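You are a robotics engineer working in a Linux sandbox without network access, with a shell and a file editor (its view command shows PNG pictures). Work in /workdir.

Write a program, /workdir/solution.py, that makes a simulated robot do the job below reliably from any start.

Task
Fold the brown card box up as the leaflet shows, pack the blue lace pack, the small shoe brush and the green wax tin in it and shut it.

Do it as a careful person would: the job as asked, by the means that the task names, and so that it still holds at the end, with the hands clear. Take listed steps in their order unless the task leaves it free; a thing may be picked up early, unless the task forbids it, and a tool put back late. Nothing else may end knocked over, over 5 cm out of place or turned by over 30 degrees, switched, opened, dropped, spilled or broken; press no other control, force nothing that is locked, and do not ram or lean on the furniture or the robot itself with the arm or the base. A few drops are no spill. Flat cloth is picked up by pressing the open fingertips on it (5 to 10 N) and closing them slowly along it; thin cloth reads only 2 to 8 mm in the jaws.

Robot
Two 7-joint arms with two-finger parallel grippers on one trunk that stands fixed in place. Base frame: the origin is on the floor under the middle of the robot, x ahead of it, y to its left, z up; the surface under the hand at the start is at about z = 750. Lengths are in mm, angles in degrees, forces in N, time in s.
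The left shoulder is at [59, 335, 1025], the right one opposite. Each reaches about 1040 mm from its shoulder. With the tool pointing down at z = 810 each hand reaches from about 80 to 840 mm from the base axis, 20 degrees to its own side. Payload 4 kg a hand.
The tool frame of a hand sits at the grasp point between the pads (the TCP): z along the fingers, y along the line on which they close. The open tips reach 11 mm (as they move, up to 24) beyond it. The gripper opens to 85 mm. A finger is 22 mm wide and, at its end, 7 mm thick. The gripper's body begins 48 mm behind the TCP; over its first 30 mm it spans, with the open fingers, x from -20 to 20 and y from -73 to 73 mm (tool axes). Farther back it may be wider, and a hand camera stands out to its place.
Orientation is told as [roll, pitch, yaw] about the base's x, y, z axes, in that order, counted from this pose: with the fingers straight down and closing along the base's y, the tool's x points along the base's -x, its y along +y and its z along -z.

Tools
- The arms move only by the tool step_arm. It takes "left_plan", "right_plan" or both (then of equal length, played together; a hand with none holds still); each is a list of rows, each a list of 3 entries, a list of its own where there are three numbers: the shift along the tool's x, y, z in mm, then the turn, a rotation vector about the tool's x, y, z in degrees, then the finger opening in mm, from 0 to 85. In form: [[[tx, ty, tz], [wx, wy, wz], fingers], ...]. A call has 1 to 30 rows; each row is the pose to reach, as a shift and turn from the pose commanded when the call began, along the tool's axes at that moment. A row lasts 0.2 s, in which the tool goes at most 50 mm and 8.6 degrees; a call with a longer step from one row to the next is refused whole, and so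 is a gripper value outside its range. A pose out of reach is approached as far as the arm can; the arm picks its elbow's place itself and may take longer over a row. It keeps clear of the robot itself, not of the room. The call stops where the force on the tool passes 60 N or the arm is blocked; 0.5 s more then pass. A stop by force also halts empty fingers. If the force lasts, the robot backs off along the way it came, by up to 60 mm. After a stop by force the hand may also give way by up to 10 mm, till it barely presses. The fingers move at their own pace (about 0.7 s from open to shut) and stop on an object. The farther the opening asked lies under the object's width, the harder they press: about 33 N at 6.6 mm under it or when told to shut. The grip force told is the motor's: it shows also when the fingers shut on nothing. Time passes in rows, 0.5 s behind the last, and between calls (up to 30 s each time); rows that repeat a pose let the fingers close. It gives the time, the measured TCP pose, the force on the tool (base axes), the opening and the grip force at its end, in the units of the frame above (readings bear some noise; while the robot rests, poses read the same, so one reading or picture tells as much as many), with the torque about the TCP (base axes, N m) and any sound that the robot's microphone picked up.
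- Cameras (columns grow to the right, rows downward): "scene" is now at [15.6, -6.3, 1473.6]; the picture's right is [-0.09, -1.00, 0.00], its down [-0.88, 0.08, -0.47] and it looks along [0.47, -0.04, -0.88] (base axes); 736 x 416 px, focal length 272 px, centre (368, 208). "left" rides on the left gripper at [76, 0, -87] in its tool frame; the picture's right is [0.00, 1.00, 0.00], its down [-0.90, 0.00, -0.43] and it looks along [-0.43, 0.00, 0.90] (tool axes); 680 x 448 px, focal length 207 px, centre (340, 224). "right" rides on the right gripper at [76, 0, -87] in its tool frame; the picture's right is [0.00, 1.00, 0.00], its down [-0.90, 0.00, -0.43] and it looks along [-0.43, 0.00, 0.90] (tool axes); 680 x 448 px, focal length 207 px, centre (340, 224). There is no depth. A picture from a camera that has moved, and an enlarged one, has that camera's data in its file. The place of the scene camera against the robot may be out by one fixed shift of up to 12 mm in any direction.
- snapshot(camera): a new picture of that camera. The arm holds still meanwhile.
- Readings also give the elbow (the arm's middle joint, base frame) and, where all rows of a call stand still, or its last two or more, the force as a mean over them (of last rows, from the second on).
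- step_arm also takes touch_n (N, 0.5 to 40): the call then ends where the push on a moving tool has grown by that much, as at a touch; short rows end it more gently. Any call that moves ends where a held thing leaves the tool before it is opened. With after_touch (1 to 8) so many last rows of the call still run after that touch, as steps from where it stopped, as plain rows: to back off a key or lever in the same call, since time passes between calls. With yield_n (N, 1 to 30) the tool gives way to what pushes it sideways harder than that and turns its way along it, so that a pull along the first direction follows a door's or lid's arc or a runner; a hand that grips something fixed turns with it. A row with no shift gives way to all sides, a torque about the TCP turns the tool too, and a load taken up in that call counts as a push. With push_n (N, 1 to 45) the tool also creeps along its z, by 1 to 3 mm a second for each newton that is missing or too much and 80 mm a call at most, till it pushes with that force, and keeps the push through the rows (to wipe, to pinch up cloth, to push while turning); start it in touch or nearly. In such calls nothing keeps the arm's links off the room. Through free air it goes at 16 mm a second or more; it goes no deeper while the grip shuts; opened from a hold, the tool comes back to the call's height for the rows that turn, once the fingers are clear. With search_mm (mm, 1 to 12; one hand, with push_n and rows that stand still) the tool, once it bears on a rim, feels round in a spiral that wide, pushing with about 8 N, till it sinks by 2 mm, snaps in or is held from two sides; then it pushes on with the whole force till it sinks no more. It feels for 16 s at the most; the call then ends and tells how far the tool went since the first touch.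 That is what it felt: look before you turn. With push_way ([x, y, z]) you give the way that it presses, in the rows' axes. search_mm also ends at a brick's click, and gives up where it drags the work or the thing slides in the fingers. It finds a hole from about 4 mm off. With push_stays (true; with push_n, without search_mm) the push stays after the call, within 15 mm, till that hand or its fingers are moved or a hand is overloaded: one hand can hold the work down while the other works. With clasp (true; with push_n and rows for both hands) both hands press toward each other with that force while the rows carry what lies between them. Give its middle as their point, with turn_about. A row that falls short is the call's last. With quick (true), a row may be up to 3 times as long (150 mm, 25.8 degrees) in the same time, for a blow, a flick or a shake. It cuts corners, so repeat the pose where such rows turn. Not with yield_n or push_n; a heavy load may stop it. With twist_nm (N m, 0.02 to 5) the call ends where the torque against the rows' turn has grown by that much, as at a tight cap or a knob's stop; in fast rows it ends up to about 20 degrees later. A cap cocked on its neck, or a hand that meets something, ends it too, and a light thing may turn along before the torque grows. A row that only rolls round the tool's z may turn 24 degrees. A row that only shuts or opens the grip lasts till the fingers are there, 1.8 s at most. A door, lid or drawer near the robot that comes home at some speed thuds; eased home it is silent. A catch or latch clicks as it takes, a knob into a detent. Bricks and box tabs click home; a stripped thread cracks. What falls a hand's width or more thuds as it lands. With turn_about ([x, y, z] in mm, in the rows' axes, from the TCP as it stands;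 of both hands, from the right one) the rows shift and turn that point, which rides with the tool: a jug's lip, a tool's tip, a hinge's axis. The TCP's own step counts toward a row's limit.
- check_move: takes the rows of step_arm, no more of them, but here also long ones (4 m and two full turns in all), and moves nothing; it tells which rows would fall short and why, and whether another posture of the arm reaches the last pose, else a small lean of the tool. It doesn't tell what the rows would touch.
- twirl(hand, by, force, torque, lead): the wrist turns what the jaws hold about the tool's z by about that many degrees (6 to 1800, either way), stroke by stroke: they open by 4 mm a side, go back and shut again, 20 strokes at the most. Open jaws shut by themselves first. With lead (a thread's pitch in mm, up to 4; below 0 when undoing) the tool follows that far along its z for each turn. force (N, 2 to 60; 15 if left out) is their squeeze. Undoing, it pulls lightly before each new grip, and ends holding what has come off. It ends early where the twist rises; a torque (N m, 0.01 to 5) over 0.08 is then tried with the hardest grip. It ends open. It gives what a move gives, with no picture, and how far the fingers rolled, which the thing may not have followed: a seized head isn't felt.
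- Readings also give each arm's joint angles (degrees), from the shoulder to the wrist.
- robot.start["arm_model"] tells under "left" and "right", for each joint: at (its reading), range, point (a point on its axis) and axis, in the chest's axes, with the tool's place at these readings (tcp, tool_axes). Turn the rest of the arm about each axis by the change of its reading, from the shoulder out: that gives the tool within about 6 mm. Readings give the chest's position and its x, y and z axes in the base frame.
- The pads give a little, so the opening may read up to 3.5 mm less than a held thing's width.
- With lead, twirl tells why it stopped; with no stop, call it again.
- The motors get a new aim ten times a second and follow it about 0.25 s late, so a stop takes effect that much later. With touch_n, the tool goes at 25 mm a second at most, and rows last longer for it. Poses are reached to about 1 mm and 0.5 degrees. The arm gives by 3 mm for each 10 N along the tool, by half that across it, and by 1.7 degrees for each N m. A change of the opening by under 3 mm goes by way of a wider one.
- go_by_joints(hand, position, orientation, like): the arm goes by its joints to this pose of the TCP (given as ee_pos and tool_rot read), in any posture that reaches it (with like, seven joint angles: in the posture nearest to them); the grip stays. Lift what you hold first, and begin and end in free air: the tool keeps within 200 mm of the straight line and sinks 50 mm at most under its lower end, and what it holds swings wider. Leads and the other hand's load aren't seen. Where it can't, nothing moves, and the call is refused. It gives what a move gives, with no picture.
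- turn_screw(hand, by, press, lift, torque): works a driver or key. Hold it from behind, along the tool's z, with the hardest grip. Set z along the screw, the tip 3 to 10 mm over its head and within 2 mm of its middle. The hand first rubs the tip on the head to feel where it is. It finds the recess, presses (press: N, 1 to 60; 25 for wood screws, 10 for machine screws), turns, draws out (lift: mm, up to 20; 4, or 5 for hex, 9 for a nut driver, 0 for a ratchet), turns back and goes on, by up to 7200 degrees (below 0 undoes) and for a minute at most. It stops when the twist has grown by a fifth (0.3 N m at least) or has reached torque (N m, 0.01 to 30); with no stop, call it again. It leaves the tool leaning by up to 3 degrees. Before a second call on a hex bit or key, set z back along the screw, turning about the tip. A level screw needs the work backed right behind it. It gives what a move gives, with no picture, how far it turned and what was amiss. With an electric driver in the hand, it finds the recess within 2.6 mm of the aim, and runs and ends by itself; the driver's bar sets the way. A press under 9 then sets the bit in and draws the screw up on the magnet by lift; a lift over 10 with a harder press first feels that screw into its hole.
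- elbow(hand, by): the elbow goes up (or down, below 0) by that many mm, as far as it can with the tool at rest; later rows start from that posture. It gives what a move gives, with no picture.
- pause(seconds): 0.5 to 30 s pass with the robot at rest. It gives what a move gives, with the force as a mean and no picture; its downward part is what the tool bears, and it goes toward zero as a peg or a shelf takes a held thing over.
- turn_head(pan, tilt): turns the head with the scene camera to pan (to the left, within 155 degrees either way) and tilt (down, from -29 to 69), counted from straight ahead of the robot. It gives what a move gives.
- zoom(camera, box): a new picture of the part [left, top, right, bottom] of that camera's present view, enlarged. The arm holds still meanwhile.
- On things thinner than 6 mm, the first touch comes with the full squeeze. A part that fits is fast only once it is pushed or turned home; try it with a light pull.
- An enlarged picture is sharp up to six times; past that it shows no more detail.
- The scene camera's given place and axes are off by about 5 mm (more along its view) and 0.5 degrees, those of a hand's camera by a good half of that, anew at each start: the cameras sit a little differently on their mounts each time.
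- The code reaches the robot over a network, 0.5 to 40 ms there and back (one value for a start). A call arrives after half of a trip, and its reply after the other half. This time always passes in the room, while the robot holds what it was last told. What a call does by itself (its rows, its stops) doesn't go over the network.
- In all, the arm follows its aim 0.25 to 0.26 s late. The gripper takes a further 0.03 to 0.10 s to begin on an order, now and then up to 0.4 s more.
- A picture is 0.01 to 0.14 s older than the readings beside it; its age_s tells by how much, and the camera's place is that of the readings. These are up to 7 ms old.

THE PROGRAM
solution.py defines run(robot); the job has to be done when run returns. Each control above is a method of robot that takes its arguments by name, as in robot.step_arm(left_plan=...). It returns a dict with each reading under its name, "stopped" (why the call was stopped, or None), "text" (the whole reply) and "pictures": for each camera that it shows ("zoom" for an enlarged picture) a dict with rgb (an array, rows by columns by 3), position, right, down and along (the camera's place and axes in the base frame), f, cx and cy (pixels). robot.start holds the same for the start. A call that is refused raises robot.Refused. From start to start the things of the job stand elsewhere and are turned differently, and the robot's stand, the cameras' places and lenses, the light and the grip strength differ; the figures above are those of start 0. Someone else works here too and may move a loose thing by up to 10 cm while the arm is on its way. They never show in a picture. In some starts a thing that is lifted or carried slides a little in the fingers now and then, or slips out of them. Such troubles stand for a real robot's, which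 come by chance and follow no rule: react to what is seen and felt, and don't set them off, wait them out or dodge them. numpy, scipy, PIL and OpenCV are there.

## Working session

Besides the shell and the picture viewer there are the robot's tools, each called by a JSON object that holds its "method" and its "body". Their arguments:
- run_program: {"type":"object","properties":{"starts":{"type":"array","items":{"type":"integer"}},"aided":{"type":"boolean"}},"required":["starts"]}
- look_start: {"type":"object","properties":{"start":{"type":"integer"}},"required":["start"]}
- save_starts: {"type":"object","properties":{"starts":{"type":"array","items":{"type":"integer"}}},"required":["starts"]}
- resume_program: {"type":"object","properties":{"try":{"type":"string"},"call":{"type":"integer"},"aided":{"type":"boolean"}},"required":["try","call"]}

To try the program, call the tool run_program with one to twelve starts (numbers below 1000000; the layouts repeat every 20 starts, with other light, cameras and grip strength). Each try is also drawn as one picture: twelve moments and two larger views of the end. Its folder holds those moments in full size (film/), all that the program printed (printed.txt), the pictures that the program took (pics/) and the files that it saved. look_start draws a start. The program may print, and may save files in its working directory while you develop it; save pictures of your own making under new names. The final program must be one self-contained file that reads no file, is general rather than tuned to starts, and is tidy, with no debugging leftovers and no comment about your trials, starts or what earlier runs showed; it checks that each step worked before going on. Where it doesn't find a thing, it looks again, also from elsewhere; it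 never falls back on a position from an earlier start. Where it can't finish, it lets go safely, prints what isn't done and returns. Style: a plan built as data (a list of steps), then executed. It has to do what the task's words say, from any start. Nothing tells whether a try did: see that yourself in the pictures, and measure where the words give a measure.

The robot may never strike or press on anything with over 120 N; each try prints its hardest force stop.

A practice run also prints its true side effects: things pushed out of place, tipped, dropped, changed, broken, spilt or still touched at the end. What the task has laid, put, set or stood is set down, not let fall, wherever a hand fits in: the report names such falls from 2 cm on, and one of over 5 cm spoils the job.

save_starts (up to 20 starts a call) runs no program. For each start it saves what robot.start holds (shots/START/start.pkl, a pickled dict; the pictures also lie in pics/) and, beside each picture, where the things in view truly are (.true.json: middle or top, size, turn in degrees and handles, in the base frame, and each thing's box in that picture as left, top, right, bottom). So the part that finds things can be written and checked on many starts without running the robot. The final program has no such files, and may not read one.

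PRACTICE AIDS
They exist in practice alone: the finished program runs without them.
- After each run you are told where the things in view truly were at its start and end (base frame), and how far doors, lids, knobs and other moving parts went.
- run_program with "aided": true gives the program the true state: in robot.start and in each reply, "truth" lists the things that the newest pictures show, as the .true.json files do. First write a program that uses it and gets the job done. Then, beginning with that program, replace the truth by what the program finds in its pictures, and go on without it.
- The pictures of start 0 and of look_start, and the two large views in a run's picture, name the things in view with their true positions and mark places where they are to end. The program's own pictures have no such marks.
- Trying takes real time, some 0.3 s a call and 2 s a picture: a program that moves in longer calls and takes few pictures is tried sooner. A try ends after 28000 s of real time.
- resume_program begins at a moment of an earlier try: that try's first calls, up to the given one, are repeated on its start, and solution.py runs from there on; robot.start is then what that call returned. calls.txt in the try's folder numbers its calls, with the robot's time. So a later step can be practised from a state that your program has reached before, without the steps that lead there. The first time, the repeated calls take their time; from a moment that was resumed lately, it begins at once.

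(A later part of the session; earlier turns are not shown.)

```bash
cd /workdir/dev; cat src/e_steps.py
```

```text
# ---------------------------------------------------------------------------------- holds

SLOT_AXES = leaning(-90, 35, 270)
SLOT_LINE = 71.0


def at_slots(b, z, width):
    """The right hand with the lower corners of its pads over the two slots."""
    return pose((0, b, z), SLOT_AXES, width, fingertip(max(width, 58), x=-11))


def leave_slots(job, hand):
    loose = job.aimed(hand).opened(66)
    job.go(**{hand: [loose, loose.backed(1), loose.backed(1), loose.backed(6).shifted(z=8)]},
           step=4)
    job.go(**{hand: loose.backed(20).shifted(z=40)})


def grip_slots(job):
    """The right hand pinches the strip of floor between the slots, to lift the blank by it."""
    for nudge in (0, 1.5, -1.5):
        for _ in range(3):
            job.hover('right', at_slots(SLOT_LINE, 60, 72))
            fit = fit_box([job.eyes.snapshot('right')], job.box, job.folds)
            if fit.agreement > 0.75 and fit.place.distance(job.box) < 8:
                job.box = fit.place
                break
            job.park('right')
            job.look()
        b = SLOT_LINE + nudge
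        job.hover('right', at_slots(b, 8, 72))
        job.go(right=at_slots(b, -4, 72), step=2, touch=3)
        job.go(right=[at_slots(b, 0, width) for width in (68, 63, 58, 50)], rest=3)
        if 56 < job.arms.width('right') < 61:
            job.go(right=at_slots(b, 0.8, 50))
            job.hold('right', 'slots', leave_slots, least_width=54)
            return
        leave_slots(job, 'right')
    raise Trouble('the fingers do not catch in the slots')


def at_side(angle, width, out=0.0):
    """The right hand across the far side, near its crease."""
    c, s = cos_sin(angle)
    rising = vec(c, 0, s)
    body = math.cos(math.radians(25)) * rising - math.sin(math.radians(25)) * Y
    return pose(vec(86.5, -35, 1.5) + 15 * rising + out * body, pointing(-body, Y), width)


def leave_side(job, hand):
    held = job.aimed(hand)
    job.go(**{hand: [held.opened(10), held.opened(20), held.opened(20).backed(80)]})


def grip_side(job):
    job.take_stance(RIGHT_FOR_SIDES)
    job.hover('right', [at_side(82, 34, out=90), at_side(82, 34, out=55)])
    job.go(right=at_side(82, 34), step=20, rest=1)
    job.go(right=[at_side(82, width) for width in (24, 14, 0)], rest=2)
    job.hold('right', 'side', leave_side, least_width=1.5)
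    if not 1.5 < job.arms.width('right') < 6:
        raise Trouble('the far side is not between the fingers')


def at_wall(width, z=12.0):
    """The left hand across the finished front wall."""
    return pose((-6, 73.3, z), leaning(180), width)


def leave_wall(job, hand):
    loose = job.aimed(hand).opened(28)
    job.go(**{hand: [loose, loose, loose.backed(75)]}, step=25)


def grip_wall(job, z=12.0):
    job.take_stance(LEFT_FOR_WALLS)
    job.hover('left', at_wall(30, z=67))
    job.go(left=[at_wall(width, z) for width in (30, 18, 0)], step=20, rest=2)
    job.hold('left', 'wall', leave_wall, least_width=6)
    if not 6 < job.arms.width('left') < 14:
        raise Trouble('the front wall is not between the fingers')


def leave_floor(job, hand):
    job.go(**{hand: [job.aimed(hand).shifted(z=z) for z in (13, 105)]})


def press_floor(job, hand):
    """A hand holds the box down on its floor with shut fingers."""
    b, axes = (-35, SLOT_AXES) if hand == 'right' else (50, leaning(0, 15, 90))

    def over(gap):
        return bearing_on(vec(0, b, CARD), UP, axes, gap)

    job.release(hand)
    job.hover(hand, [over(90), over(14), over(4)])
    job.go(**{hand: over(-10 if hand == 'right' else -12)}, step=4)
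    job.hold(hand, 'floor', leave_floor)
    if job.arms.force(hand)[2] < 8:
        raise Trouble('the fingers do not bear on the floor')


GRIPS = {'slots': ('right', grip_slots, 6), 'side': ('right', grip_side, 0),
         'wall': ('left', grip_wall, 0)}


def bring_box(job, goal, grip, near_enough=6):
    """Takes hold of the box in the given way, unless it is held so, and brings it to the goal."""
    hand, take, lift = GRIPS[grip]
    if job.holding(hand) != grip:
        job.release(hand)
        take(job)
    if job.box.distance(goal) < near_enough and abs(job.box.turn_to(goal)) < near_enough / 3:
        return
    held = at_wall(0) if grip == 'wall' else job.aimed(hand)
    way = [held.shifted(z=lift).in_base(place).in_frame(goal)
           for place in [job.box] + job.clearest_path(goal)]
    job.arms.go(goal, **{hand: way + [held]}, step=18, turn=3.5)
    job.box = goal
    job.look()
    if job.box.distance(goal) > 12 or abs(job.box.turn_to(goal)) > 5:
        raise Trouble('the box did not follow the hand')


def keep_in_place(job, goal, grip):
    """Looks at the box, and brings it back if it has got far from where there is room to work."""
    job.park(*HANDS)
    job.look()
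    if job.box.distance(goal) > 25 or abs(job.box.turn_to(goal)) > 9:
        bring_box(job, goal, grip)
        job.park(*HANDS)
        job.look()


# ---------------------------------------------------------------------------------- surveying

def survey(job):
    """Finds the blank, the leaflet and the loose things."""
    job.arms.swing('right', pose((420, -380, 190), leaning(-90, 10, 270)).in_base(ROOM),
                   RIGHT_FOR_SIDES.joints)
    job.stances['right'] = RIGHT_FOR_SIDES
    job.arms.swing('left', lookout(20).in_base(ROOM), (0, 20, -15, 95, 5, 68, 150))
    job.stances['left'] = LEFT_FOR_SIDES
    job.eyes.face_table()
    job.leaflet = leaflet_foot(job.eyes.overview)
    job.box = find_blank(job)
    job.see_loose_things()


def lookout(yaw):
    """Where the left hand hides nothing from the scene camera."""
    return pose((400, 350, 250), leaning(yaw))


def find_blank(job):
    """Searches the table for the flat blank, with the scene camera and then with a hand's."""
    for post in (None, (380, -120, 260), (420, 40, 260)):
        if post:
            job.arms.go(ROOM, right=pose(post, leaning(0), 85))
        view = job.eyes.snapshot('right' if post else 'scene')
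        guess = search_box(view, FLAT, Place(420, -70, 0), 240, range(-90, 91, 4))
        if not post:
            view = job.eyes.zoom_on_box(guess, FLAT, margin=40)
        fit = fit_box([view], guess, FLAT, cameras=[view.camera], reaches=(25, 14, 7, 3))
        if fit.agreement > 0.7:
            return fit.place
    raise Trouble('the blank is not to be seen')


def calibrate(job):
    """Learns how the cameras sit, from pictures of the blank with the hand turned both ways."""
    eyes = job.eyes
    job.park('right')
    job.box = find_blank(job)
    job.park('right')
    views = [eyes.zoom_on_box(job.box, FLAT)]
    x, y = min(job.box.x, 470), job.box.y - 70
    for way in ([(30, 0)], [(0, -90), (-30, -180)]):
        job.arms.go(ROOM, right=[pose((x + ahead, y, 190), leaning(yaw), 85) for ahead, yaw in way],
                    step=45, rest=1)
        views.append(eyes.snapshot('right'))
    job.hover('right', at_slots(SLOT_LINE, 60, 72))
    views.append(eyes.snapshot('right'))
    before, after = (fit_box([view], job.box, FLAT)
                     for view in (views[0], eyes.zoom_on_box(job.box, FLAT)))
    if after.agreement < 0.6 or after.place.distance(before.place) > 3:
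        raise Trouble('the blank has moved')
    fit = fit_box(views, job.box, FLAT, cameras=[eyes.cameras['scene'], eyes.cameras['right']],
                  reaches=(25, 14, 7, 3, 2))
    if fit.agreement < 0.75:
        raise Trouble('the cameras do not agree')
    job.box = fit.place
    job.leaflet = leaflet_foot(eyes.overview)


# ---------------------------------------------------------------------------------- sides and ears

def sides_place(job, raising=None):
    """Room for the work on the sides, or for the hand that gets under one of them."""
    return job.work_place(ahead={FAR: 215, NEAR: 168, None: 180}[raising], beside=250)


def ramp(s, lean, skew):
    """Axes of the left hand with its fingers' narrow face as a ramp under a side, and its foot."""
    (c, sine), (ck, sk) = cos_sin(lean), cos_sin(skew)
    face = vec(-s * c, 0, sine)
    return pointing(-vec(s * sine * ck, sk, c * ck), s * face), (11 * s, 0, SHUT_TIP[2])


def raise_side(job, s):
    """The right hand tips the blank so that the left gets under a side's rim and raises it."""
    job.park('left')
    bring_box(job, sides_place(job, s), 'slots')
    held = job.aimed('right')
    lean = 27
    axes, foot = ramp(s, lean, 32 if s == FAR else 8)
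    pivot = vec(-s * (88 if job.folds[SIDE[-s]] >= 12 else 134.5), 0, 0)
    full_tip = math.degrees(math.asin(33 / (145 + abs(pivot[0]))))

    def under(angle, tip=0.0, out=0.0):
        (c, sine), (cr, sr) = cos_sin(angle), cos_sin(max(angle, 90 - lean))
        point = vec(s * (86.5 + 1.5 * sine + 48 * c - 18 * cr + out), 52,
                    1.5 - 1.5 * c + 48 * sine - 18 * sr)
        return pose(pivot + turned(Y, -s * tip) @ (point - pivot), axes, 0, foot)

    job.go(left=under(0, full_tip, out=20).shifted(b=60, z=90),
           right=held.swung(Y, -s * full_tip, pivot))
    job.hover('left', under(0, full_tip, out=16).shifted(z=30))
    job.go(left=[under(0, full_tip, out=14), under(0, full_tip, out=2)], step=20, rest=1)
    angles = (4, 8, 12, 16, 20, 25, 30, 35, 40, 45, 52, 60, 68, 76, 84, 92, 100)
    tips = np.interp(angles, (0, 38), (full_tip, 0))
    job.go(left=[under(angle, tip, out=-3) for angle, tip in zip(angles, tips)],
           right=[held.swung(Y, -s * tip, pivot).shifted(z=-6 * min(1, angle / 45))
                  for angle, tip in zip(angles, tips)], rest=4)
    job.go(left=[under(80), under(60), under(45), under(45, out=18),
                 under(45, out=28).shifted(b=40, z=90)], step=25)
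    job.go(left=LEFT_FOR_SIDES.waiting, right=held, step=45)


def side_raised(job, s):
    job.park('left')
    job.look({SIDE[s]: (0, 60)})
    job.expect(12, SIDE[s])


def over_bend(job, s):
    """The left hand lays a side far over the floor and holds it there, so that it takes a set."""
    axes, _ = ramp(s, 20, 30) if s == FAR else ramp(s, 18, 12)

    def on(angle, gap=0.0):
        c, sine = cos_sin(angle)
        radius = np.interp(angle, (90, 135), (22, 34))
        point = vec(s * (86.5 + radius * c), 38 if s == FAR else 30, 1.5 + radius * sine)
        return bearing_on(point, vec(s * sine, 0, -c), axes, gap + CARD / 2)

    job.hover('left', [on(90, 44).shifted(b=40, z=90), on(90, 40).shifted(z=25)])
    job.go(left=on(90, 38))
    job.go(left=[on(angle) for angle in (90, *np.linspace(100, 165, 9))], step=12)
    job.arms.pause(6)
    job.go(left=[*map(on, (140, 120, 105, 90)), on(90, 14), on(90, 20).shifted(z=80)], step=20)
    job.go(left=pose((0, 130, 110), leaning()))


def stand_sides(job):
    if job.holding('right') == 'slots':
        bring_box(job, sides_place(job), 'slots')
    keep_in_place(job, sides_place(job), 'slots')
    press_floor(job, 'right')
    for s in (FAR, NEAR):
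        if job.folds[SIDE[s]] < 77:
            over_bend(job, s)


def sides_stand(job):
    job.park(*HANDS)
    job.look({**dict.fromkeys(SIDE.values(), (40, 110)), **dict.fromkeys(EAR.values(), (-56, 10))})
    job.expect(77, *SIDE.values())


Sweep = namedtuple('Sweep', 'radius heights angle seconds enough')
SWEEPS = {FRONT: Sweep(43, (12, 32, 32), 160, 2, 70), BACK: Sweep(38, (12, 24, 14), 164, 4, 86)}


def fold_ear(job, hand, s, end):
    """A hand sweeps an ear in, well past square, since it springs back by half.

    The fingers rise as they go, which keeps the ear's tip from digging into the card below.
    """
    sweep = SWEEPS[end]
    c, sine = cos_sin(88)
    rising, inward, onward = vec(s * c, 0, sine), vec(-s * sine, 0, c), end * Y
    axes = leaning(0 if end == FRONT else -5, 8, 40 * end)

    def on(angle, gap=0.0):
        c, sine = cos_sin(angle)
        point = (vec(s * 86.5, 74 * end, 1.5) + sweep.radius * (c * onward + sine * inward)
                 + np.interp(angle, (0, 90, 150), sweep.heights) * rising)
        return bearing_on(point, sine * onward - c * inward, axes, gap + CARD / 2)

    start = min(-20, job.folds[EAR[s, end]] - 2)
    job.hover(hand, on(start, 14).shifted(z=80))
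    job.go(**{hand: on(start, 12)})
    job.go_gently(12, **{hand: [on(angle) for angle in np.linspace(start, sweep.angle, 15)]})
    job.arms.pause(sweep.seconds)
    job.go(**{hand: [*map(on, np.linspace(140, 62, 5)), on(62, 4).shifted(z=70),
                     pose((0, 130 * end, 105), axes)]})


def fold_ears(job, end):
    worker, holder = ('left', 'right') if end == FRONT else ('right', 'left')
    keep_in_place(job, sides_place(job), 'side')
    press_floor(job, holder)
    job.go(**{worker: pose((0, 140 * end, 130), leaning(0 if end == FRONT else -30))}, step=45)
    for s in (NEAR, FAR):
        if job.folds[EAR[s, end]] < SWEEPS[end].enough:
            fold_ear(job, worker, s, end)


def ears_in(job, end):
    job.park(*HANDS)
    job.look({EAR[s, end]: (-56, 120) for s in (NEAR, FAR)})
    job.expect(SWEEPS[end].enough, EAR[NEAR, end], EAR[FAR, end])


# ---------------------------------------------------------------------------------- the walls

def under_end(end, length, angle, a=0.0, out=0.0):
    """Shut fingers, leaning outward, under the rim of a strip that turns about a wall's crease."""
    (c, s), (cr, sr) = cos_sin(angle), cos_sin(max(angle, 50))
    point = (a, end * (76.5 + 1.5 * s + length * c - 16 * cr + out),
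             1.5 - 1.5 * c + length * s - 16 * sr)
    return pose(point, leaning(180, 40, 90 * end), 0, (0, 6.5 * end, SHUT_TIP[2]))


def rolling(angle, a, width=None):
    """One finger behind the upright front wall, the other on the inner wall as it comes over."""
    lean = np.interp(angle, (0, 60, 110, 150), (35, 27, 20, 0))
    (c, s), (ct, st) = cos_sin(angle), cos_sin(min(97, 0.85 * angle))
    radius = np.interp(angle, (60, 120), (33, 42))
    b, z = vec(76.5, 49.3) + 7 * vec(-st, ct) + radius * vec(-s, c) + 1.5 * vec(c, s)
    thickness = 6.5 * np.clip((80 + lean - angle) / 20, 0, 1)
    if width is None:
        width = min(52, (80 - b) / cos_sin(lean)[0] - thickness)
    return pose((a, b, z), leaning(180, lean, 90), width,
                fingertip(width, y=width / 2 + thickness))


def pinching(gap, width, lean=0.0, z=8.0):
    """The outer finger on the front wall's foot and the inner one a gap away."""
    return pose((0, 78, z), leaning(180, lean, 90), width, fingertip(gap, y=-gap / 2))


def raise_front(job):
    """The right hand lifts the box by its far side, and the left raises the front strip."""
    def lifted(angle):
        return 23 * max(0, 1 - angle / 20)

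    def holding(angle):
        share = lifted(angle) / 23
        return (at_side(89 - 5 * share, 0).swung(X, 4.2 * share, vec(0, -306, 0))
                .shifted(z=6 * share - 4))

    def room(a):
        beside = [abs(point[0] - a) for point in map(job.box.from_base, job.loose_points())
                  if point[1] < 250]
        return min([35] + beside)

    a = max((50, 20, -10, -40), key=room)
< truncated lines 371-538 >
...(s, rest, 56, width) for width in (12, 24)], rest=1)
    job.go(right=forking(s, rest, 56, 24, out=95 if s else 50))
    job.folds[WING[s] if s else 'flap'] = 52.0


def squeeze_wing(job, s):
    """Squeezes a bent wing flat onto the raised lid, so that it stays square."""
    rest, raised = lid_at_rest(job), vec(88, 6)
    rising = [rest + share * (raised - rest) for share in np.linspace(0, 1, 6)]
    start = min(65, job.folds[WING[s]] - 17)
    job.hover('right', squeezing(s, rest, start, out=100, back=25))
    job.go(right=squeezing(s, rest, start, back=25))
    job.go(right=[squeezing(s, lid, start) for lid in rising], step=20)
    for angles in (np.linspace(start, 80, 6), (90, 100, 110), (122, 134, 145, 157, 165, 150)):
        job.go(right=[squeezing(s, raised, angle) for angle in angles])
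    job.go(right=[squeezing(s, raised, 158), squeezing(s, raised, 168).opened(0)])
    job.arms.pause(1)
    job.go(right=[squeezing(s, raised, angle) for angle in (150, 135, 120, 105, 90, 80)])
    job.go(right=[squeezing(s, lid, 80) for lid in rising[-2::-1]]
           + [squeezing(s, rest, 80, back=12), squeezing(s, rest, 80, out=100, back=12)])


def hold_for_lid(job, s):
    job.park('right')
    job.look()
    bring_box(job, lid_place(job, s), 'wall', near_enough=12)
    job.go(left=at_wall(0, z=5))


def fold_wing(job, s):
    hold_for_lid(job, s)
    if job.folds[WING[s]] < 30:
        bend_in(job, s)
    squeeze_wing(job, s)


def wing_in(job, s):
    job.park('right')
    job.look({WING[s]: (-30 if job.folds[WING[s]] < 30 else 30, 130)})
    job.expect(86 if s == FAR else 88, WING[s])


def fold_flap(job):
    hold_for_lid(job, FAR)
    bend_in(job, 0)


def flap_in(job):
    job.park('right')
    job.look({'flap': (-30, 120)})
    job.expect(35, 'flap')


# ---------------------------------------------------------------------------------- packing

def over_item(item, place, bottom, width):
    """The left hand round an item whose underside is at that height."""
    return pose((place.x, place.y, bottom + 9), leaning(place.yaw), width, fingertip(item.width))


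def grip_yaw(job, item, place):
    """Across a long item; for the tin, the way that leaves the fingers most room."""
    if item is not TIN:
        return 180 + wrap(place.yaw, 180)
    others = np.vstack([job.box.to_base(at_height(RIMS['floor'][0], 0)),
                        at_height(job.leaflet, TABLE), *job.loose_points(but=item)])

    def room(yaw):
        fingers = place._replace(yaw=yaw).to_base([(0, -45, 0), (0, 45, 0)])
        return min(40, np.linalg.norm(others[:, None] - fingers, axis=2).min())

    return max((180, 160, 200, 135, 225, 110, 250, 90), key=room)


def seek(job, item):
    """Where an item lies and on what height: first by the scene camera, then by the hand's."""
    job.arms.go(ROOM, left=lookout(180), step=45)
    job.look()
    job.see_loose_things()
    if item in job.loose:
        return job.loose[item], 0.0
    packed = job.see_packed(item)
    if item in packed:
        return Place(*job.box.to_base((*packed[item][:2], 0))[:2],
                     job.box.yaw + packed[item].yaw), CARD
    for post in ((330, 260, 230), (520, 260, 230), (job.box.x - 60, job.box.y + 130, 230)):
        job.arms.go(ROOM, left=pose(post, leaning(180), 85), step=45)
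        score, place = find_item(job.eyes.snapshot('left'), item, 0, *TABLE_AREA)
        if score > item.sure:
            return place, 0.0
    raise Trouble(f'the {item.name} is not to be seen')


def make_room(job, item, place):
    """Slides the box back if it is in the way of the hand round an item; tells if it was."""
    reach = item.width / 2 + 37
    outline = [(x, y, 0) for x in (-17, 17) for y in np.linspace(-reach, reach, 7)]
    a, b, _ = job.box.from_base(place._replace(yaw=grip_yaw(job, item, place)).to_base(outline)).T
    overlap = 80 - b[np.abs(a) < 92].min(initial=80)
    if overlap <= 0:
        return False
    grip_wall(job, z=32)
    job.box = job.box._replace(y=max(job.box.y - overlap - 20, -240))
    job.go(left=at_wall(0, z=32), step=10)
    job.release('left')
    return True


def pick_up(job, item):
    """Grips the item where it lies; returns that place and the height of its underside.

    In the box it may lie on another thing, which then stops the fingers on their way down.
    """
    arms = job.arms
    place, ground = seek(job, item)
    if not ground and make_room(job, item, place):
        place, ground = seek(job, item)
    opening = item.width + (14 if job.box.distance(place) < 160 else 26)
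    for _ in range(3):
        place = place._replace(yaw=grip_yaw(job, item, place))
        arms.go(ROOM, left=over_item(item, place, 100, opening), step=45, rest=1)
        arms.settle('left')
        centre = vec(place.x, place.y)
        reach = 25 if ground else 125
        score, seen = find_item(job.eyes.snapshot('left'), item, ground,
                                centre - reach, centre + reach)
        if score < (0.25 if ground else 0.7 * item.sure):
            raise Trouble(f'the {item.name} is no longer there')
        moved, place = seen.distance(place) > 15, seen._replace(
            yaw=place.yaw + (0 if item is TIN else wrap(seen.yaw - place.yaw, 180)))
        if not moved:
            break
    arms.go(ROOM, left=over_item(item, place, 55 if ground else 30, opening))
    lowest = over_item(item, place, ground, opening)
    if arms.go(ROOM, left=lowest, step=5, touch=6):
        short = arms.aim['left'].in_frame(ROOM).point[2] - lowest.point[2]
        if short > 22 or not ground:
            raise Trouble(f'the fingers met something on the way down to the {item.name}')
        lowest = lowest.shifted(z=short + 3)
    arms.go(ROOM, left=[lowest.opened(width) for width in (item.width + 8, 0)], rest=2)
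    if all(abs(arms.width('left') - size + 1) > 4 for size in (item.width, item.height)):
        raise Trouble(f'the {item.name} is not between the fingers')
    arms.least_width['left'] = arms.width('left') - 5
    return place, ground


def set_down(job, item, place, ground):
    """Lowers the held item till it touches; lets go only if that is on the ground meant."""
    arms = job.arms
    arms.go(ROOM, left=over_item(item, place, ground - 4, 0), step=5, touch=5)
    now = arms.aim['left'].in_frame(ROOM)
    if now.point[2] - over_item(item, place, ground, 0).point[2] > 14:
        return False
    del arms.least_width['left']
    loose = now.opened(arms.width('left') + 10)
    arms.go(ROOM, left=loose, rest=2)
    arms.go(ROOM, left=[loose.shifted(z=25), loose.shifted(z=110)], step=25)
    return True


def pack(job, item):
    """Carries an item low to the box, lifts it over the front wall and sets it down inside."""
    job.take_stance(LEFT_FOR_WALLS)
    job.park('right')
    job.release('left')
    source, ground = pick_up(job, item)

    def beside_box(b):
        return Place(*job.box.to_base((item.spot.x, b, 0))[:2], 180 + job.box.yaw)

    def held(place, bottom):
        return over_item(item, place, bottom, 0)

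    spot = beside_box(item.spot.y)
    clear = source._replace(x=min(source.x, job.leaflet_at(spot.y, source.y + 60) - 90))
    if job.box.sees(source).y > 135:
        way = [held(source, 30), held(clear, 30), held(beside_box(135), 30),
               held(beside_box(125), 64), held(spot, 64)]
    else:
        way = [held(place, 36 if ground else 64) for place in (source, clear, spot)]
    job.arms.go(ROOM, left=way)
    if not set_down(job, item, spot, CARD):
        job.arms.go(ROOM, left=way[::-1])
        set_down(job, item, source, ground)
        raise Trouble(f'the {item.name} met something on the way into the box')


def lies_well(item, place):
    """Clear of where the wings and the flap come in, and of the other things' spots."""
    a, b, _ = place.to_base(at_height(footprint(item), 0)).T
    inside = np.abs(a).max() < 78 and -66 < b.min() and b.max() < 58
    return inside and (item is ITEMS[-1] or place.distance(item.spot) < 12)


def misplaced(job, items):
    job.arms.go(ROOM, left=lookout(180), step=45)
    job.look()
    seen = job.see_packed(*items)
    return [item for item in items if item not in seen or not lies_well(item, seen[item])]


def packed(job, *items):
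    names = [item.name for item in misplaced(job, items)]
    if names:
        raise Trouble(f'not in place in the box: {", ".join(names)}')


def repack(job, *items):
    for item in misplaced(job, items):
        pack(job, item)


# ---------------------------------------------------------------------------------- shutting

def behind_lid(angle, radius, gap=0.0):
    """The right hand's upper finger on the lid's outside; the lower backs the back wall."""
    wall = min(90, angle - 5)
    hinge, up, inward = lid_frame((wall, angle - wall))
    point = hinge + radius * up - 1.5 * inward
    run = point[1] + 78
    lean = 55 if run < 30 or radius > 46 else math.degrees(math.acos(min(1, run / 54)))
    axes = leaning(180, lean, 270)
    bulge = (vec((0, 0, 0), (0, -6.5, 0), (0, -13, -8)) @ axes.T @ inward).max()
    return pose(point - (gap + bulge) * inward, axes, 54, fingertip(54, y=-27))


def on_wall_top(z):
    return pose((0, 73.5, 51 + z), leaning(180, 45, 90), 0, (0, -6.5, SHUT_TIP[2]))


def on_flap(angle, fold, width, gap=0.0):
    """The left hand's lower finger on the flap's outside, and the upper one over the lid."""
    hinge, up, inward = lid_frame((90, angle - 90))
    c, s = cos_sin(fold)
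    radius = np.interp(angle, (152, 163, 169), (19, 26, 20))
    point = (hinge + 143.1 * up + radius * (c * up + s * inward)
             + (1.5 + gap) * (s * up - c * inward))
    return pose(point, leaning(180, 40, 90), width, fingertip(width, y=-width / 2))


def on_lid(angle, lean=12, width=44):
    """The left hand's upper finger on top of the lid."""
    hinge, up, inward = lid_frame((90, angle - 90))
    return pose(hinge + 126 * up - 1.5 * inward, leaning(180, lean, 90), width,
                fingertip(width, y=width / 2))


def bring_lid_over(job):
    """While the left hand holds the box down, the right brings the lid over and the wings in."""
    rest = min(110, lid_at_rest(job).sum() + 1)
    job.hover('right', [behind_lid(rest, 175, gap=40), behind_lid(rest, 122, gap=12)])
    job.hover('left', [on_wall_top(50), on_wall_top(8)])
    job.go(left=on_wall_top(-8), step=4)
    if job.arms.force('left')[2] < 5:
        raise Trouble('the fingers do not bear on the front wall')
    job.go(right=[behind_lid(angle, 122) for angle in np.linspace(rest + 5, 120, 13)])
    job.go(right=[behind_lid(120, radius) for radius in (100, 80, 60, 42)], step=20)
    job.go_gently(9, right=[behind_lid(angle, 42) for angle in (126, 132, 138, 144)])
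    job.go(left=[on_wall_top(3), on_wall_top(14).backed(40), on_wall_top(80).shifted(b=50)])


def tuck_flap(job, start):
    """The left hand turns the flap in past square and leads it down behind the front wall."""
    ready = on_flap(start, job.folds['flap'] - 5, 35, gap=14)
    job.go(left=[ready.backed(30), ready])
    angles = np.linspace(start, max(start, 152), 8)
    folds = np.linspace(job.folds['flap'], 122, 8)
    job.go_gently(12, left=[on_flap(angle, fold, 35) for angle, fold in zip(angles, folds)],
                  right=[behind_lid(angle, 42) for angle in angles])
    angles = [angle for angle in (156, 160, 163, 166, 169) if angle > start]
    job.go_gently(12, left=[on_flap(angle, 122, 31 if angle < 169 else 27) for angle in angles],
                  right=[behind_lid(angle, 42) for angle in angles])
    job.go(left=[on_lid(169, lean, width)
                 for lean, width in ((34, 28), (26, 32), (18, 38), (12, 44))])


def press_lid(job):
    angles = (172, 175, 178, 180)
    job.go_gently(15, left=[on_lid(angle) for angle in angles],
                  right=[behind_lid(angle - 1, 42) for angle in angles])
    job.arms.pause(4)
    job.go(right=[job.aimed('right').backed(distance) for distance in (5, 12, 90)], step=12)
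    job.go(left=[on_lid(180).shifted(z=z) for z in (3, 10, 60)], step=8)


def shut(job):
    """Shuts the lid, from wherever it stands."""
    angle = lid_at_rest(job).sum()
    if angle < 100:
        keep_in_place(job, lid_place(job), 'wall')
    job.take_stance(LEFT_FOR_LID)
    if angle < 140:
        bring_lid_over(job)
        angle = 144
    else:
        job.hover('right', [behind_lid(min(angle - 3, 165), 42).backed(gap) for gap in (90, 10)])
    if angle < 168:
        tuck_flap(job, angle)
    else:
        job.hover('left', [on_lid(169).shifted(z=z) for z in (80, 30)])
    press_lid(job)


def stays_shut(job):
    job.park(*HANDS)
    job.arms.pause(3)
    job.look({'lid': (0, 100), 'flap': (40, 100)})
    if lid_at_rest(job).sum() < 174:
        raise Trouble('the lid stands open')
    job.expect(75, 'flap')


# ---------------------------------------------------------------------------------- the plan

Step = namedtuple('Step', 'name act check arguments')
TRIES = 4


def make_plan():
    plan = [Step('find the blank and the things', survey, None, ()),
            Step('align the cameras', calibrate, None, ())]
    plan += [Step(f'raise the {SIDE[s]}', raise_side, side_raised, (s,)) for s in (FAR, NEAR)]
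    plan += [Step('stand the sides upright', stand_sides, sides_stand, ()),
             Step('fold the front ears in', fold_ears, ears_in, (FRONT,)),
             Step('fold the back ears in', fold_ears, ears_in, (BACK,)),
             Step('roll the front wall over into its slots', build_front, front_locked, ()),
             Step('raise the back wall', raise_back, back_raised, ())]
    plan += [Step(f'fold the {WING[s]} in', fold_wing, wing_in, (s,)) for s in (FAR, NEAR)]
    plan += [Step('fold the flap in', fold_flap, flap_in, ())]
    plan += [Step(f'pack the {item.name}', pack, packed, (item,)) for item in ITEMS]
    plan += [Step('see that all three things lie in place', repack, packed, ITEMS),
             Step('shut the lid', shut, stays_shut, ())]
    return plan


def attempt(job, step, action):
    """Tells whether the action went well; if not, the hands let go and draw back."""
    try:
        action(job, *step.arguments)
        return True
    except Trouble as trouble:
        print(f'Trying to {step.name}: {trouble}.')
    try:
        job.let_go()
    except Trouble as trouble:
        print(f'Drawing the hands back: {trouble}.')
    return False


def carry_out(job, step):
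    """Tries a step until it has worked, which its check decides if it has one."""
    for _ in range(TRIES):
        done = attempt(job, step, step.act)
        if attempt(job, step, step.check) if step.check else done:
            return True
    return False


def run(robot):
    job = Job(robot)
    plan = make_plan()
    for index, step in enumerate(plan):
        if not carry_out(job, step):
            print('Not done:', '; '.join(step.name for step in plan[index:]) + '.')
            return
    print('The box is folded, packed and shut.')
```

```bash
cd /workdir/dev; sed -n 355,500p src/e_steps.py
```

```text
def raise_front(job):
    """The right hand lifts the box by its far side, and the left raises the front strip."""
    def lifted(angle):
        return 23 * max(0, 1 - angle / 20)

    def holding(angle):
        share = lifted(angle) / 23
        return (at_side(89 - 5 * share, 0).swung(X, 4.2 * share, vec(0, -306, 0))
                .shifted(z=6 * share - 4))

    def room(a):
        beside = [abs(point[0] - a) for point in map(job.box.from_base, job.loose_points())
                  if point[1] < 250]
        return min([35] + beside)

    a = max((50, 20, -10, -40), key=room)
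    job.hover('left', under_end(FRONT, 105, 0, a, out=40).shifted(z=110))
    job.go(left=[under_end(FRONT, 105, 0, a, out=25).shifted(z=60),
                 under_end(FRONT, 105, 0, a, out=18).shifted(z=23)], right=holding(0), step=15)
    angles = (0, 4, 8, 12, 16, 20, 25, 30, 38, 46, 54, 62, 70, 78)
    job.go(left=[under_end(FRONT, 105, angle, a).shifted(z=lifted(angle)) for angle in angles],
           right=[holding(angle) for angle in angles])


def start_roll(job):
    """With the strip upright, the fingers part and bend it inward over the wall's top."""
    job.go(left=[rolling(0, 30, width=20)] + [rolling(angle, 20) for angle in (10, 20, 30)])
    job.go(left=[rolling(angle, 10) for angle in range(40, 91, 10)])


def catch_roll(job):
    """Takes a strip that is already rolled, and may have sprung back, between the fingers."""
    def beside(b):
        return pose((0, b, 25), leaning(180, 50, 90), 60, fingertip(60, y=-30))

    job.hover('left', beside(135).shifted(z=60))
    job.go(left=[beside(135), beside(80), rolling(90, 0)], step=15)


def finish_roll(job):
    """Rolls the inner wall down and pinches it upright; rocking frees its tabs from the floor."""
    arms = job.arms
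    job.go(left=[rolling(angle, 0) for angle in (100, 110, 120, 130, 140, 146, 152)])
    for gap in (26, 22, 18, 14, 10):
        job.go(left=pinching(max(gap, arms.width('left') - 5), gap - 5), rest=1)
    for _ in range(3):
        for lean in (4, 8, 12, 0):
            job.go(left=pinching(arms.width('left'), 0, lean), rest=1)
        if arms.width('left') < 10.5:
            break
    job.go(left=pinching(10, 26), rest=2)
    job.go(left=pinching(10, 26, z=75), step=20)


def press_tabs(job):
    """Presses on the wall's top; if only one tab clicks into its slot, over each of them too."""
    for a in (0, 40, -40):
        above = pose((a, 71.5, 66), leaning(180))
        job.go(left=above, rest=3)
        job.go(left=above.shifted(z=-27), step=4, rest=2)
        job.go(left=above, step=15)
        if job.arms.clicks != 1:
            return


def build_front(job):
    job.take_stance(LEFT_FOR_WALLS)
    job.park(*HANDS)
    job.look()
    bring_box(job, sides_place(job), 'side', near_enough=25)
    opening = (raise_front, start_roll) if job.folds['front wall'] < 20 else (catch_roll,)
    for stage in (*opening, finish_roll, press_tabs):
        stage(job)


def front_locked(job):
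    job.park(*HANDS)
    if job.arms.clicks < 2:
        job.look({'front wall': (0, 100), 'wall top': (0, 90), 'inner wall': (0, 110)})
        raise Trouble('the tabs did not click')
    job.folds.update({'front wall': 90, 'wall top': 87, 'inner wall': 93,
                      **dict.fromkeys([*SIDE.values(), EAR[FAR, FRONT], EAR[NEAR, FRONT]], 90)})
    job.look()


def lid_place(job, s=FAR):
    """Room for the work on the lid; the near wing is reached better with the box farther off."""
    if s == NEAR:
        return job.work_place(105, 135, (-130, -70), x_most=480, yaw=4)
    return job.work_place(157, 135, (-130, -70))


def raise_back(job):
    """The left hand tips the box by its front wall, and the right raises the back wall and lid."""
    def holding(angle):
        share = max(0, 1 - angle / 12)
        return at_wall(0).swung(X, -5.5 * share, vec(0, 78, 0)).shifted(z=5 * share - 4)

    def under(angle, out=0.0):
        return under_end(BACK, 229, angle, out=out).shifted(z=23 * max(0, 1 - angle / 12))

    job.park('right')
    bring_box(job, lid_place(job), 'wall')
    job.take_stance(RIGHT_FOR_LID)
    job.hover('right', under(0, out=25).shifted(z=67))
    job.go(left=holding(0), right=[under(0, out=25).shifted(z=37), under(0, out=20)], step=20)
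    angles = (0, 3, 6, 9, 12, 16, 22, 30, 40, 50, 60, 70, 80, 88, 96, 104)
    job.go(left=[holding(angle) for angle in angles], right=[under(angle) for angle in angles],
           step=45)
    job.arms.pause(2)
    job.go(right=[*map(under, (90, 75, 60, 48)), under(48, out=25),
                  under(48, out=25).shifted(z=70)])
    job.folds['lid'] = 3.0


def back_raised(job):
    job.park('right')
    job.look({'back wall': (0, 90)})
    job.expect(25, 'back wall')


# ---------------------------------------------------------------------------------- wings and flap

def lid_frame(lid):
    """The lid's crease, the way up along it and its inward normal, given both angles behind it."""
    (c, s), (cl, sl) = cos_sin(lid[0]), cos_sin(lid[0] + lid[1])
    return vec(0, -76.5 - 47.7 * c, 1.5 + 47.7 * s), vec(0, -cl, sl), vec(0, sl, cl)


def lid_at_rest(job):
    return vec(job.folds['back wall'], job.folds['lid'])


def wing_crease(s, lid):
    """A point on a wing's crease, or with s = 0 the flap's; the ways out, in and along it."""
    hinge, up, inward = lid_frame(lid)
    if s:
        return hinge + 82.5 * s * X + 103 * up, s * X, inward, up
    return hinge + 30 * X + 143.1 * up, up, inward, X


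def forking(s, lid, angle, width, out=0.0):
    """The right hand with a wing or the flap between its fingers."""
    crease, outward, inward, along = wing_crease(s, lid)
    (c, sine), (ct, st) = cos_sin(angle), cos_sin(12 if s else 74)
    rim = c * outward + sine * inward
```

```bash
cd /workdir/dev; cat src/c_arms.py; cat resume.sh build.sh debug.py x3.py
```

```text
# ---------------------------------------------------------------------------------- the arms

DOWN = np.diag([-1.0, 1.0, -1.0])
SHUT_TIP = vec(0, 0, 24.2)
ROOM = Place(0.0, 0.0, 0.0)


class Pose(namedtuple('Pose', 'point axes width')):
    """The place and axes of a hand's grasp point, and its opening."""

    @property
    def tip(self):
        return self.point + self.axes @ SHUT_TIP

    def opened(self, width):
        return self._replace(width=width)

    def shifted(self, a=0.0, b=0.0, z=0.0):
        return self._replace(point=self.point + (a, b, z))

    def backed(self, distance):
        return self._replace(point=self.point - distance * self.axes[:, 2])

    def swung(self, axis, angle, pivot):
        turn = turned(axis, angle)
        return Pose(pivot + turn @ (self.point - pivot), turn @ self.axes, self.width)

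    def in_base(self, place):
        return Pose(place.to_base(self.point), place.axes @ self.axes, self.width)

    def in_frame(self, place):
        return Pose(place.from_base(self.point), place.axes.T @ self.axes, self.width)

    def turn_to(self, other):
        return Rotation.from_matrix(self.axes.T @ other.axes).as_rotvec()

    def toward(self, other, share):
        axes = self.axes @ Rotation.from_rotvec(share * self.turn_to(other)).as_matrix()
        return pose(self.tip + share * (other.tip - self.tip), axes, other.width)


def pose(point, axes, width=0.0, at=SHUT_TIP):
    """The pose that puts a point of the hand, the shut fingertips by default, at that point."""
    return Pose(vec(*point) - axes @ vec(*at), axes, width)


def leaning(yaw=0, lean=0, toward=0):
    """Axes of a hand that is turned by yaw and whose body leans toward that bearing."""
    c, s = cos_sin(toward)
    return turned((-s, c, 0), lean) @ turned(UP, yaw) @ DOWN


def pointing(fingers, camera_side):
    z = unit(fingers)
    x = unit(camera_side - z * (camera_side @ z))
    return np.column_stack([x, np.cross(z, x), z])


def fingertip(width, x=0.0, y=0.0):
    """A point level with the fingers' ends, which draw back as they open."""
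    return x, y, math.sqrt(57.5 ** 2 - (width / 2 - 5.5) ** 2) - 33


FINGER_END = np.array([(x, y, 0) for x in (-11, 11) for y in (-6.5, 6.5)]
                      + [(x, y, -8) for x in (-7, 7) for y in (-13, 13)], float)


def bearing_on(point, normal, axes, gap=0.0):
    """The pose in which the shut fingers bear on the face through a point."""
    return pose(point + normal * (gap - (FINGER_END @ axes.T @ normal).min()), axes)


class Arms:
    """Moves the hands and keeps track of what they were told, hold and hear."""

    def __init__(self, robot):
        self.robot = robot
        self.reading = robot.start
        self.aim = {hand: self.measured(hand) for hand in HANDS}
        self.least_width = {}
        self.clicks = 0

    def call(self, name, **arguments):
        try:
            reply = getattr(self.robot, name)(**arguments)
        except self.robot.Refused as refusal:
            raise Trouble(f'{name} was refused: {refusal}') from refusal
        if 'left_ee_pos' in reply:
            self.reading = reply
        if reply.get('stopped'):
            self.aim = {hand: self.measured(hand).opened(self.aim[hand].width) for hand in HANDS}
        for sounds in re.findall(r'heard: (.*)', reply.get('text', '')):
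            self.clicks += sounds.count('click')
        return reply

    def measured(self, hand):
        turn = Rotation.from_euler('xyz', self.reading[f'{hand}_tool_rot'], degrees=True)
        return Pose(vec(*self.reading[f'{hand}_ee_pos']), turn.as_matrix() @ DOWN,
                    float(np.clip(self.width(hand), 0, 85)))

    def width(self, hand):
        return self.reading[f'{hand}_width']

    def force(self, hand):
        return vec(*self.reading[f'{hand}_wrist_force'])

    def pause(self, seconds):
        stop = self.call('pause', seconds=seconds)['stopped']
        if stop:
            raise Trouble(stop)

    def spread(self, ways, step, turn):
        """Rows that take the hands through their ways in step with each other."""
        rows, last = [], self.aim
        for k in range(max(map(len, ways.values()))):
            goal = {hand: way[min(k, len(way) - 1)] for hand, way in ways.items()}
            count = max(1, *(math.ceil(max(
                np.linalg.norm(goal[hand].point - last[hand].point) / step,
                np.degrees(np.linalg.norm(last[hand].turn_to(goal[hand]))) / turn) - 1e-6)
                for hand in goal))
            rows += [{hand: last[hand].toward(goal[hand], n / count) for hand in goal}
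                     for n in range(1, count + 1)]
            last = goal
        return rows

    def play(self, rows, **options):
        plans = {}
        for hand in rows[0]:
            aim = self.aim[hand]
            plans[f'{hand}_plan'] = [
                [((row[hand].point - aim.point) @ aim.axes).tolist(),
                 np.degrees(aim.turn_to(row[hand])).tolist(), float(row[hand].width)]
                for row in rows]
        stop = self.call('step_arm', **plans, **options)['stopped']
        for hand, last in rows[-1].items():
            self.aim[hand] = self.aim[hand].opened(last.width) if stop else last
        return stop

    def go(self, place, left=None, right=None, step=35, turn=8, rest=0, touch=None):
        """Leads the hands through poses given in a place's frame; tells if a touch ended it."""
        ways = {hand: [p.in_base(place) for p in (way if isinstance(way, list) else [way])]
                for hand, way in zip(HANDS, (left, right)) if way is not None}
        rows = self.spread(ways, step, turn)
        rows += rows[-1:] * rest
        while rows:
            told = dict(self.aim)
            stop = self.play(rows[:30], **({'touch_n': touch} if touch else {}))
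            self.check_grips(stop or '')
            if not stop:
                rows = rows[30:]
            elif 'left the tool' in stop:
                done = int(re.search(r'row (\d+)', stop).group(1))
                rows = [{**told, **row} for row in rows[min(max(done - 1, 1), len(rows) - 1):]]
                rows = self.spread({hand: [row[hand] for row in rows] for hand in HANDS},
                                   step, turn)
            elif touch and 'changed' in stop:
                return True
            else:
                raise Trouble(stop)
        for hand in ways:
            short = np.linalg.norm(self.measured(hand).point - self.aim[hand].point)
            if short > 14 and np.linalg.norm(self.force(hand)) < 10:
                self.settle(hand)
                raise Trouble(f'the {hand} hand fell {short:.0f} mm short')
        return False

    def check_grips(self, stop):
        for hand, least in self.least_width.items():
            if self.width(hand) < least or ('left the tool' in stop and f'{hand} hand' in stop):
                raise Trouble(f'the {hand} hand lost its hold')

    def settle(self, hand):
        """In free air, takes the hand's measured pose as the one that later moves start from."""
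        if np.linalg.norm(self.force(hand)) < 3:
            self.aim[hand] = self.measured(hand).opened(self.aim[hand].width)

    def swing(self, hand, goal, joints):
        """Goes by the joints to a base-frame pose, in the posture nearest to these angles."""
        orientation = Rotation.from_matrix(goal.axes @ DOWN).as_euler('xyz', degrees=True)
        stop = self.call('go_by_joints', hand=hand, position=goal.point.tolist(),
                         orientation=orientation.tolist(), like=list(joints))['stopped']
        if stop:
            raise Trouble(stop)
        self.aim[hand] = goal.opened(self.aim[hand].width)


class Eyes:
    """Takes pictures."""

    def __init__(self, arms):
        self.arms = arms
        self.cameras = {'scene': Camera((9, 0.5)), 'left': Camera((2.5, 0.3)),
                        'right': Camera((2.5, 0.3))}
        self.overview = None

    def snapshot(self, name):
        return View(self.arms.call('snapshot', camera=name)['pictures'][name], self.cameras[name])

    def face_table(self):
        self.arms.call('turn_head', pan=0, tilt=62)
        self.overview = self.snapshot('scene')

    def zoom(self, points, margin):
        """An enlarged scene picture of these points and a margin round them."""
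        pixels = self.overview.project(points)
        full = vec(*self.overview.shape[::-1])
        low, high = pixels.min(0), pixels.max(0)
        room = 2 * margin / self.overview.mm_per_pixel(np.mean(points, axis=0))
        size = full * min(1, ((high - low + room) / full).max())
        corner = np.clip((low + high - size) / 2, 0, full - size)
        box = [int(round(edge)) for edge in (*corner, *(corner + size))]
        picture = self.arms.call('zoom', camera='scene', box=box)['pictures']['zoom']
        return View(picture, self.cameras['scene'])

    def zoom_on_box(self, place, folds, margin=25):
        return self.zoom(np.vstack([np.vstack(faces) for faces in slabs(place, folds)]), margin)
#!/bin/bash
# resume.sh RUNDIR CALL [count] [extra.py]: solution.py that goes on from that step start
cd /workdir/dev; f=$(printf "../runs/%s/state_%03d.json" $1 $2)
{ echo "import json as _j; STATE=_j.loads('''$(cat $f)''')"; echo "def run(robot): go_on(robot,STATE,${3:-99})"; } > /tmp/_res.py; ./build.sh debug.py /tmp/_res.py $4
#!/bin/bash
# build.sh [extra files]: solution.py = src/* + extras (debug only)
cd /workdir/dev; cat src/*.py "$@" > ../solution.py; python3 -m py_compile ../solution.py && wc -l ../solution.py


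# ======== development logging only ========
import sys as _sys, time as _time, traceback as _tb
_log=open('log.txt','w')
_print=print
def log(*a): _print(*a,file=_log,flush=True)
def _f(v,n=0): return '['+' '.join('%.*f'%(n,x) for x in v)+']'
_SH={'back wall':'BW','far side':'SF','near side':'SN','far back ear':'EbF','near back ear':'EbN','far front ear':'EfF','near front ear':'EfN','front wall':'FW','wall top':'WT','inner wall':'IW','lid':'LID','flap':'FL','far wing':'WF','near wing':'WN'}
_TN={k:'brown card box '+{'flap':'lid flap','far wing':'left lid wing','near wing':'right lid wing'}.get(k,k.replace('far','left').replace('near','right')) for k in _SH}
class D: T={}; fresh={}; n=0; job=None; ey=0; fm=0; shots=False
_call=Arms.call
def _c(s,name,**k):
    D.n+=1; t0=s.reading['time']; r=_call(s,name,**k)
    if name=='go_by_joints' and r['time']-t0>9: log('     slow swing:',r['text'][:200].replace('\n',' '))
    if 'truth' in r and r.get('pictures'): D.fresh={t['name']:t for t in r['truth']}; D.T.update(D.fresh)
    if r.get('stopped'): log('     stopped:',r['stopped'][:110])
    for l in re.findall(r'heard: .*',r.get('text','')): log('     '+l)
    if name in('step_arm','go_by_joints'):
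        D.ey=max(D.ey,r['left_elbow'][1]); D.fm=max(D.fm,*(np.linalg.norm(r[h+'_wrist_force']) for h in HANDS))
        b=D.job.box or ROOM; f=_sys._getframe(1)
        while f.f_code.co_name in('play','go','hover','swing','<lambda>'): f=f.f_back
        o=''
        for h in HANDS:
            if h+'_plan' in k or k.get('hand')==h or h in D.job.holds:
                o+=' %s%s F%s w%.1f'%(h[0].upper(),_f(s.measured(h).in_frame(b).tip),_f(s.force(h)@b.axes),s.width(h))
        log('   #%d %s t=%.0f%s e%.0f'%(D.n,f.f_code.co_name,r['time'],o,r['left_elbow'][1]),(_f(r[k['hand']+'_joint angles']) if 'hand' in k else ''))
    return r
Arms.call=_c
def _true_box():
    b=D.fresh.get('brown card box')
    return b and Place(b['centre'][0],b['centre'][1],wrap(b['yaw']-180))
def _state(job,tag,names=()):
    t=_true_box(); A={k:D.fresh[v]['now'] for k,v in _TN.items() if v in D.fresh}
    log('  @%d %s box%s err%s |'%(D.n,tag,_f(job.box),t and _f(job.box.sees(t),1)),' '.join('%s=%.0f/%s'%(_SH[k],job.folds[k],'%.0f'%A[k] if k in A else '?') for k in _SH if k in names or (k in A and abs(A[k]-job.folds[k])>4)))
    import json; json.dump({'box':list(job.box),'folds':job.folds,'true':A,'truebox':t and list(t),'mount':job.eyes.cameras['scene'].mount.tolist(),'names':dict(names),'items':{i.name:D.fresh.get(i.name) for i in ITEMS}},open('look_%03d.json'%D.n,'w'))
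_fit=fit_box
def fit_box(*a,**k):
    D.fit=_fit(*a,**k); c=_sys._getframe(1).f_code.co_name
    if c!='read_box': log('     fit',c,'a%.2f'%D.fit.agreement,_f(D.fit.place,1),_true_box() and _f(D.fit.place.sees(_true_box()),1),*[_f(m.mount,1) for m in k.get('cameras',())])
    return D.fit
_look=Job.look
def _l(job,r=None):
    t=_time.process_time()
    try: _look(job,r)
    finally: _state(job,'look a%.2f %.1fs'%(D.fit.agreement,_time.process_time()-t),r or {})
Job.look=_l
_find=find_item
def find_item(view,item,*a):
    sc,p=_find(view,item,*a); t=D.T.get(item.name)
    log('     item',item.name[:5],'g%d s%.2f'%(a[0],sc),_f(p),t and _f((t['centre'][0]-p.x,t['centre'][1]-p.y,t['centre'][2]-750,wrap(t['yaw']-p.yaw,180)*(item is not TIN)))); return sc,p
Job.find_item=find_item
_co=carry_out
def carry_out(job,step):
    D.job=job; D.ey=D.fm=0; log('==',step.name,'#%d'%D.n); _dump(job,step)
    try: ok=_co(job,step)
    except Exception: log(_tb.format_exc()); raise
    log('== %s: %s t=%.0f elbow %.0f force %.0f'%('ok' if ok else 'FAILED',step.name,job.arms.reading['time'],D.ey,D.fm),'L',_f(job.arms.reading['left_joint angles']),'R',_f(job.arms.reading['right_joint angles'])); return ok
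_print=print
def print(*a,**k):
    if 'file' not in k: log('  !!',*a)
    _print(*a,**k)

_ST={'LEFT_FOR_SIDES':LEFT_FOR_SIDES,'LEFT_FOR_WALLS':LEFT_FOR_WALLS,'LEFT_FOR_LID':LEFT_FOR_LID,'RIGHT_FOR_SIDES':RIGHT_FOR_SIDES,'RIGHT_FOR_LID':RIGHT_FOR_LID}
def _dump(job,step):
    import json
    if not job.box: return
    json.dump({'step':step.name,'n':D.n,'box':list(job.box),'folds':job.folds,'loose':{i.name:list(p) for i,p in job.loose.items()},'leaflet':job.leaflet.tolist(),
      'stances':{h:[k for k,v in _ST.items() if v is st][0] for h,st in job.stances.items()},'holds':{h:[v[0],v[1].__name__] for h,v in job.holds.items()},
      'least':job.arms.least_width,'clicks':job.arms.clicks,'aim':{h:[p.point.tolist(),p.axes.tolist(),float(p.width)] for h,p in job.arms.aim.items()},
      'cams':{k:[c.mount.tolist(),c.green and [float(x) for x in c.green]] for k,c in job.eyes.cameras.items()}},open('state_%03d.json'%D.n,'w'))
def restore(robot,S):
    job=Job(robot); D.job=job; D.n=S['n']; job.box=Place(*S['box']); job.folds=S['folds']; job.loose={i:Place(*S['loose'][i.name]) for i in ITEMS if i.name in S['loose']}
    job.leaflet=np.array(S['leaflet']); job.stances={h:_ST[k] for h,k in S['stances'].items()}; job.holds={h:(v[0],globals()[v[1]]) for h,v in S['holds'].items()}
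    job.arms.least_width=S['least']; job.arms.clicks=S['clicks']; job.arms.aim={h:Pose(np.array(p[0]),np.array(p[1]),p[2]) for h,p in S['aim'].items()}
    for k,(m,g) in S['cams'].items(): job.eyes.cameras[k].mount=np.array(m); job.eyes.cameras[k].green=g and tuple(g)
    job.eyes.overview=job.eyes.snapshot('scene'); return job
def go_on(robot,S,count=99):
    job=restore(robot,S); plan=make_plan(); k=[p.name for p in plan].index(S['step'])
    for step in plan[k:k+count]:
        if not carry_out(job,step): break
    return job
def run(robot):
    job=Job(robot)
    for step in make_plan()[:8]:
        if not carry_out(job,step): break
```

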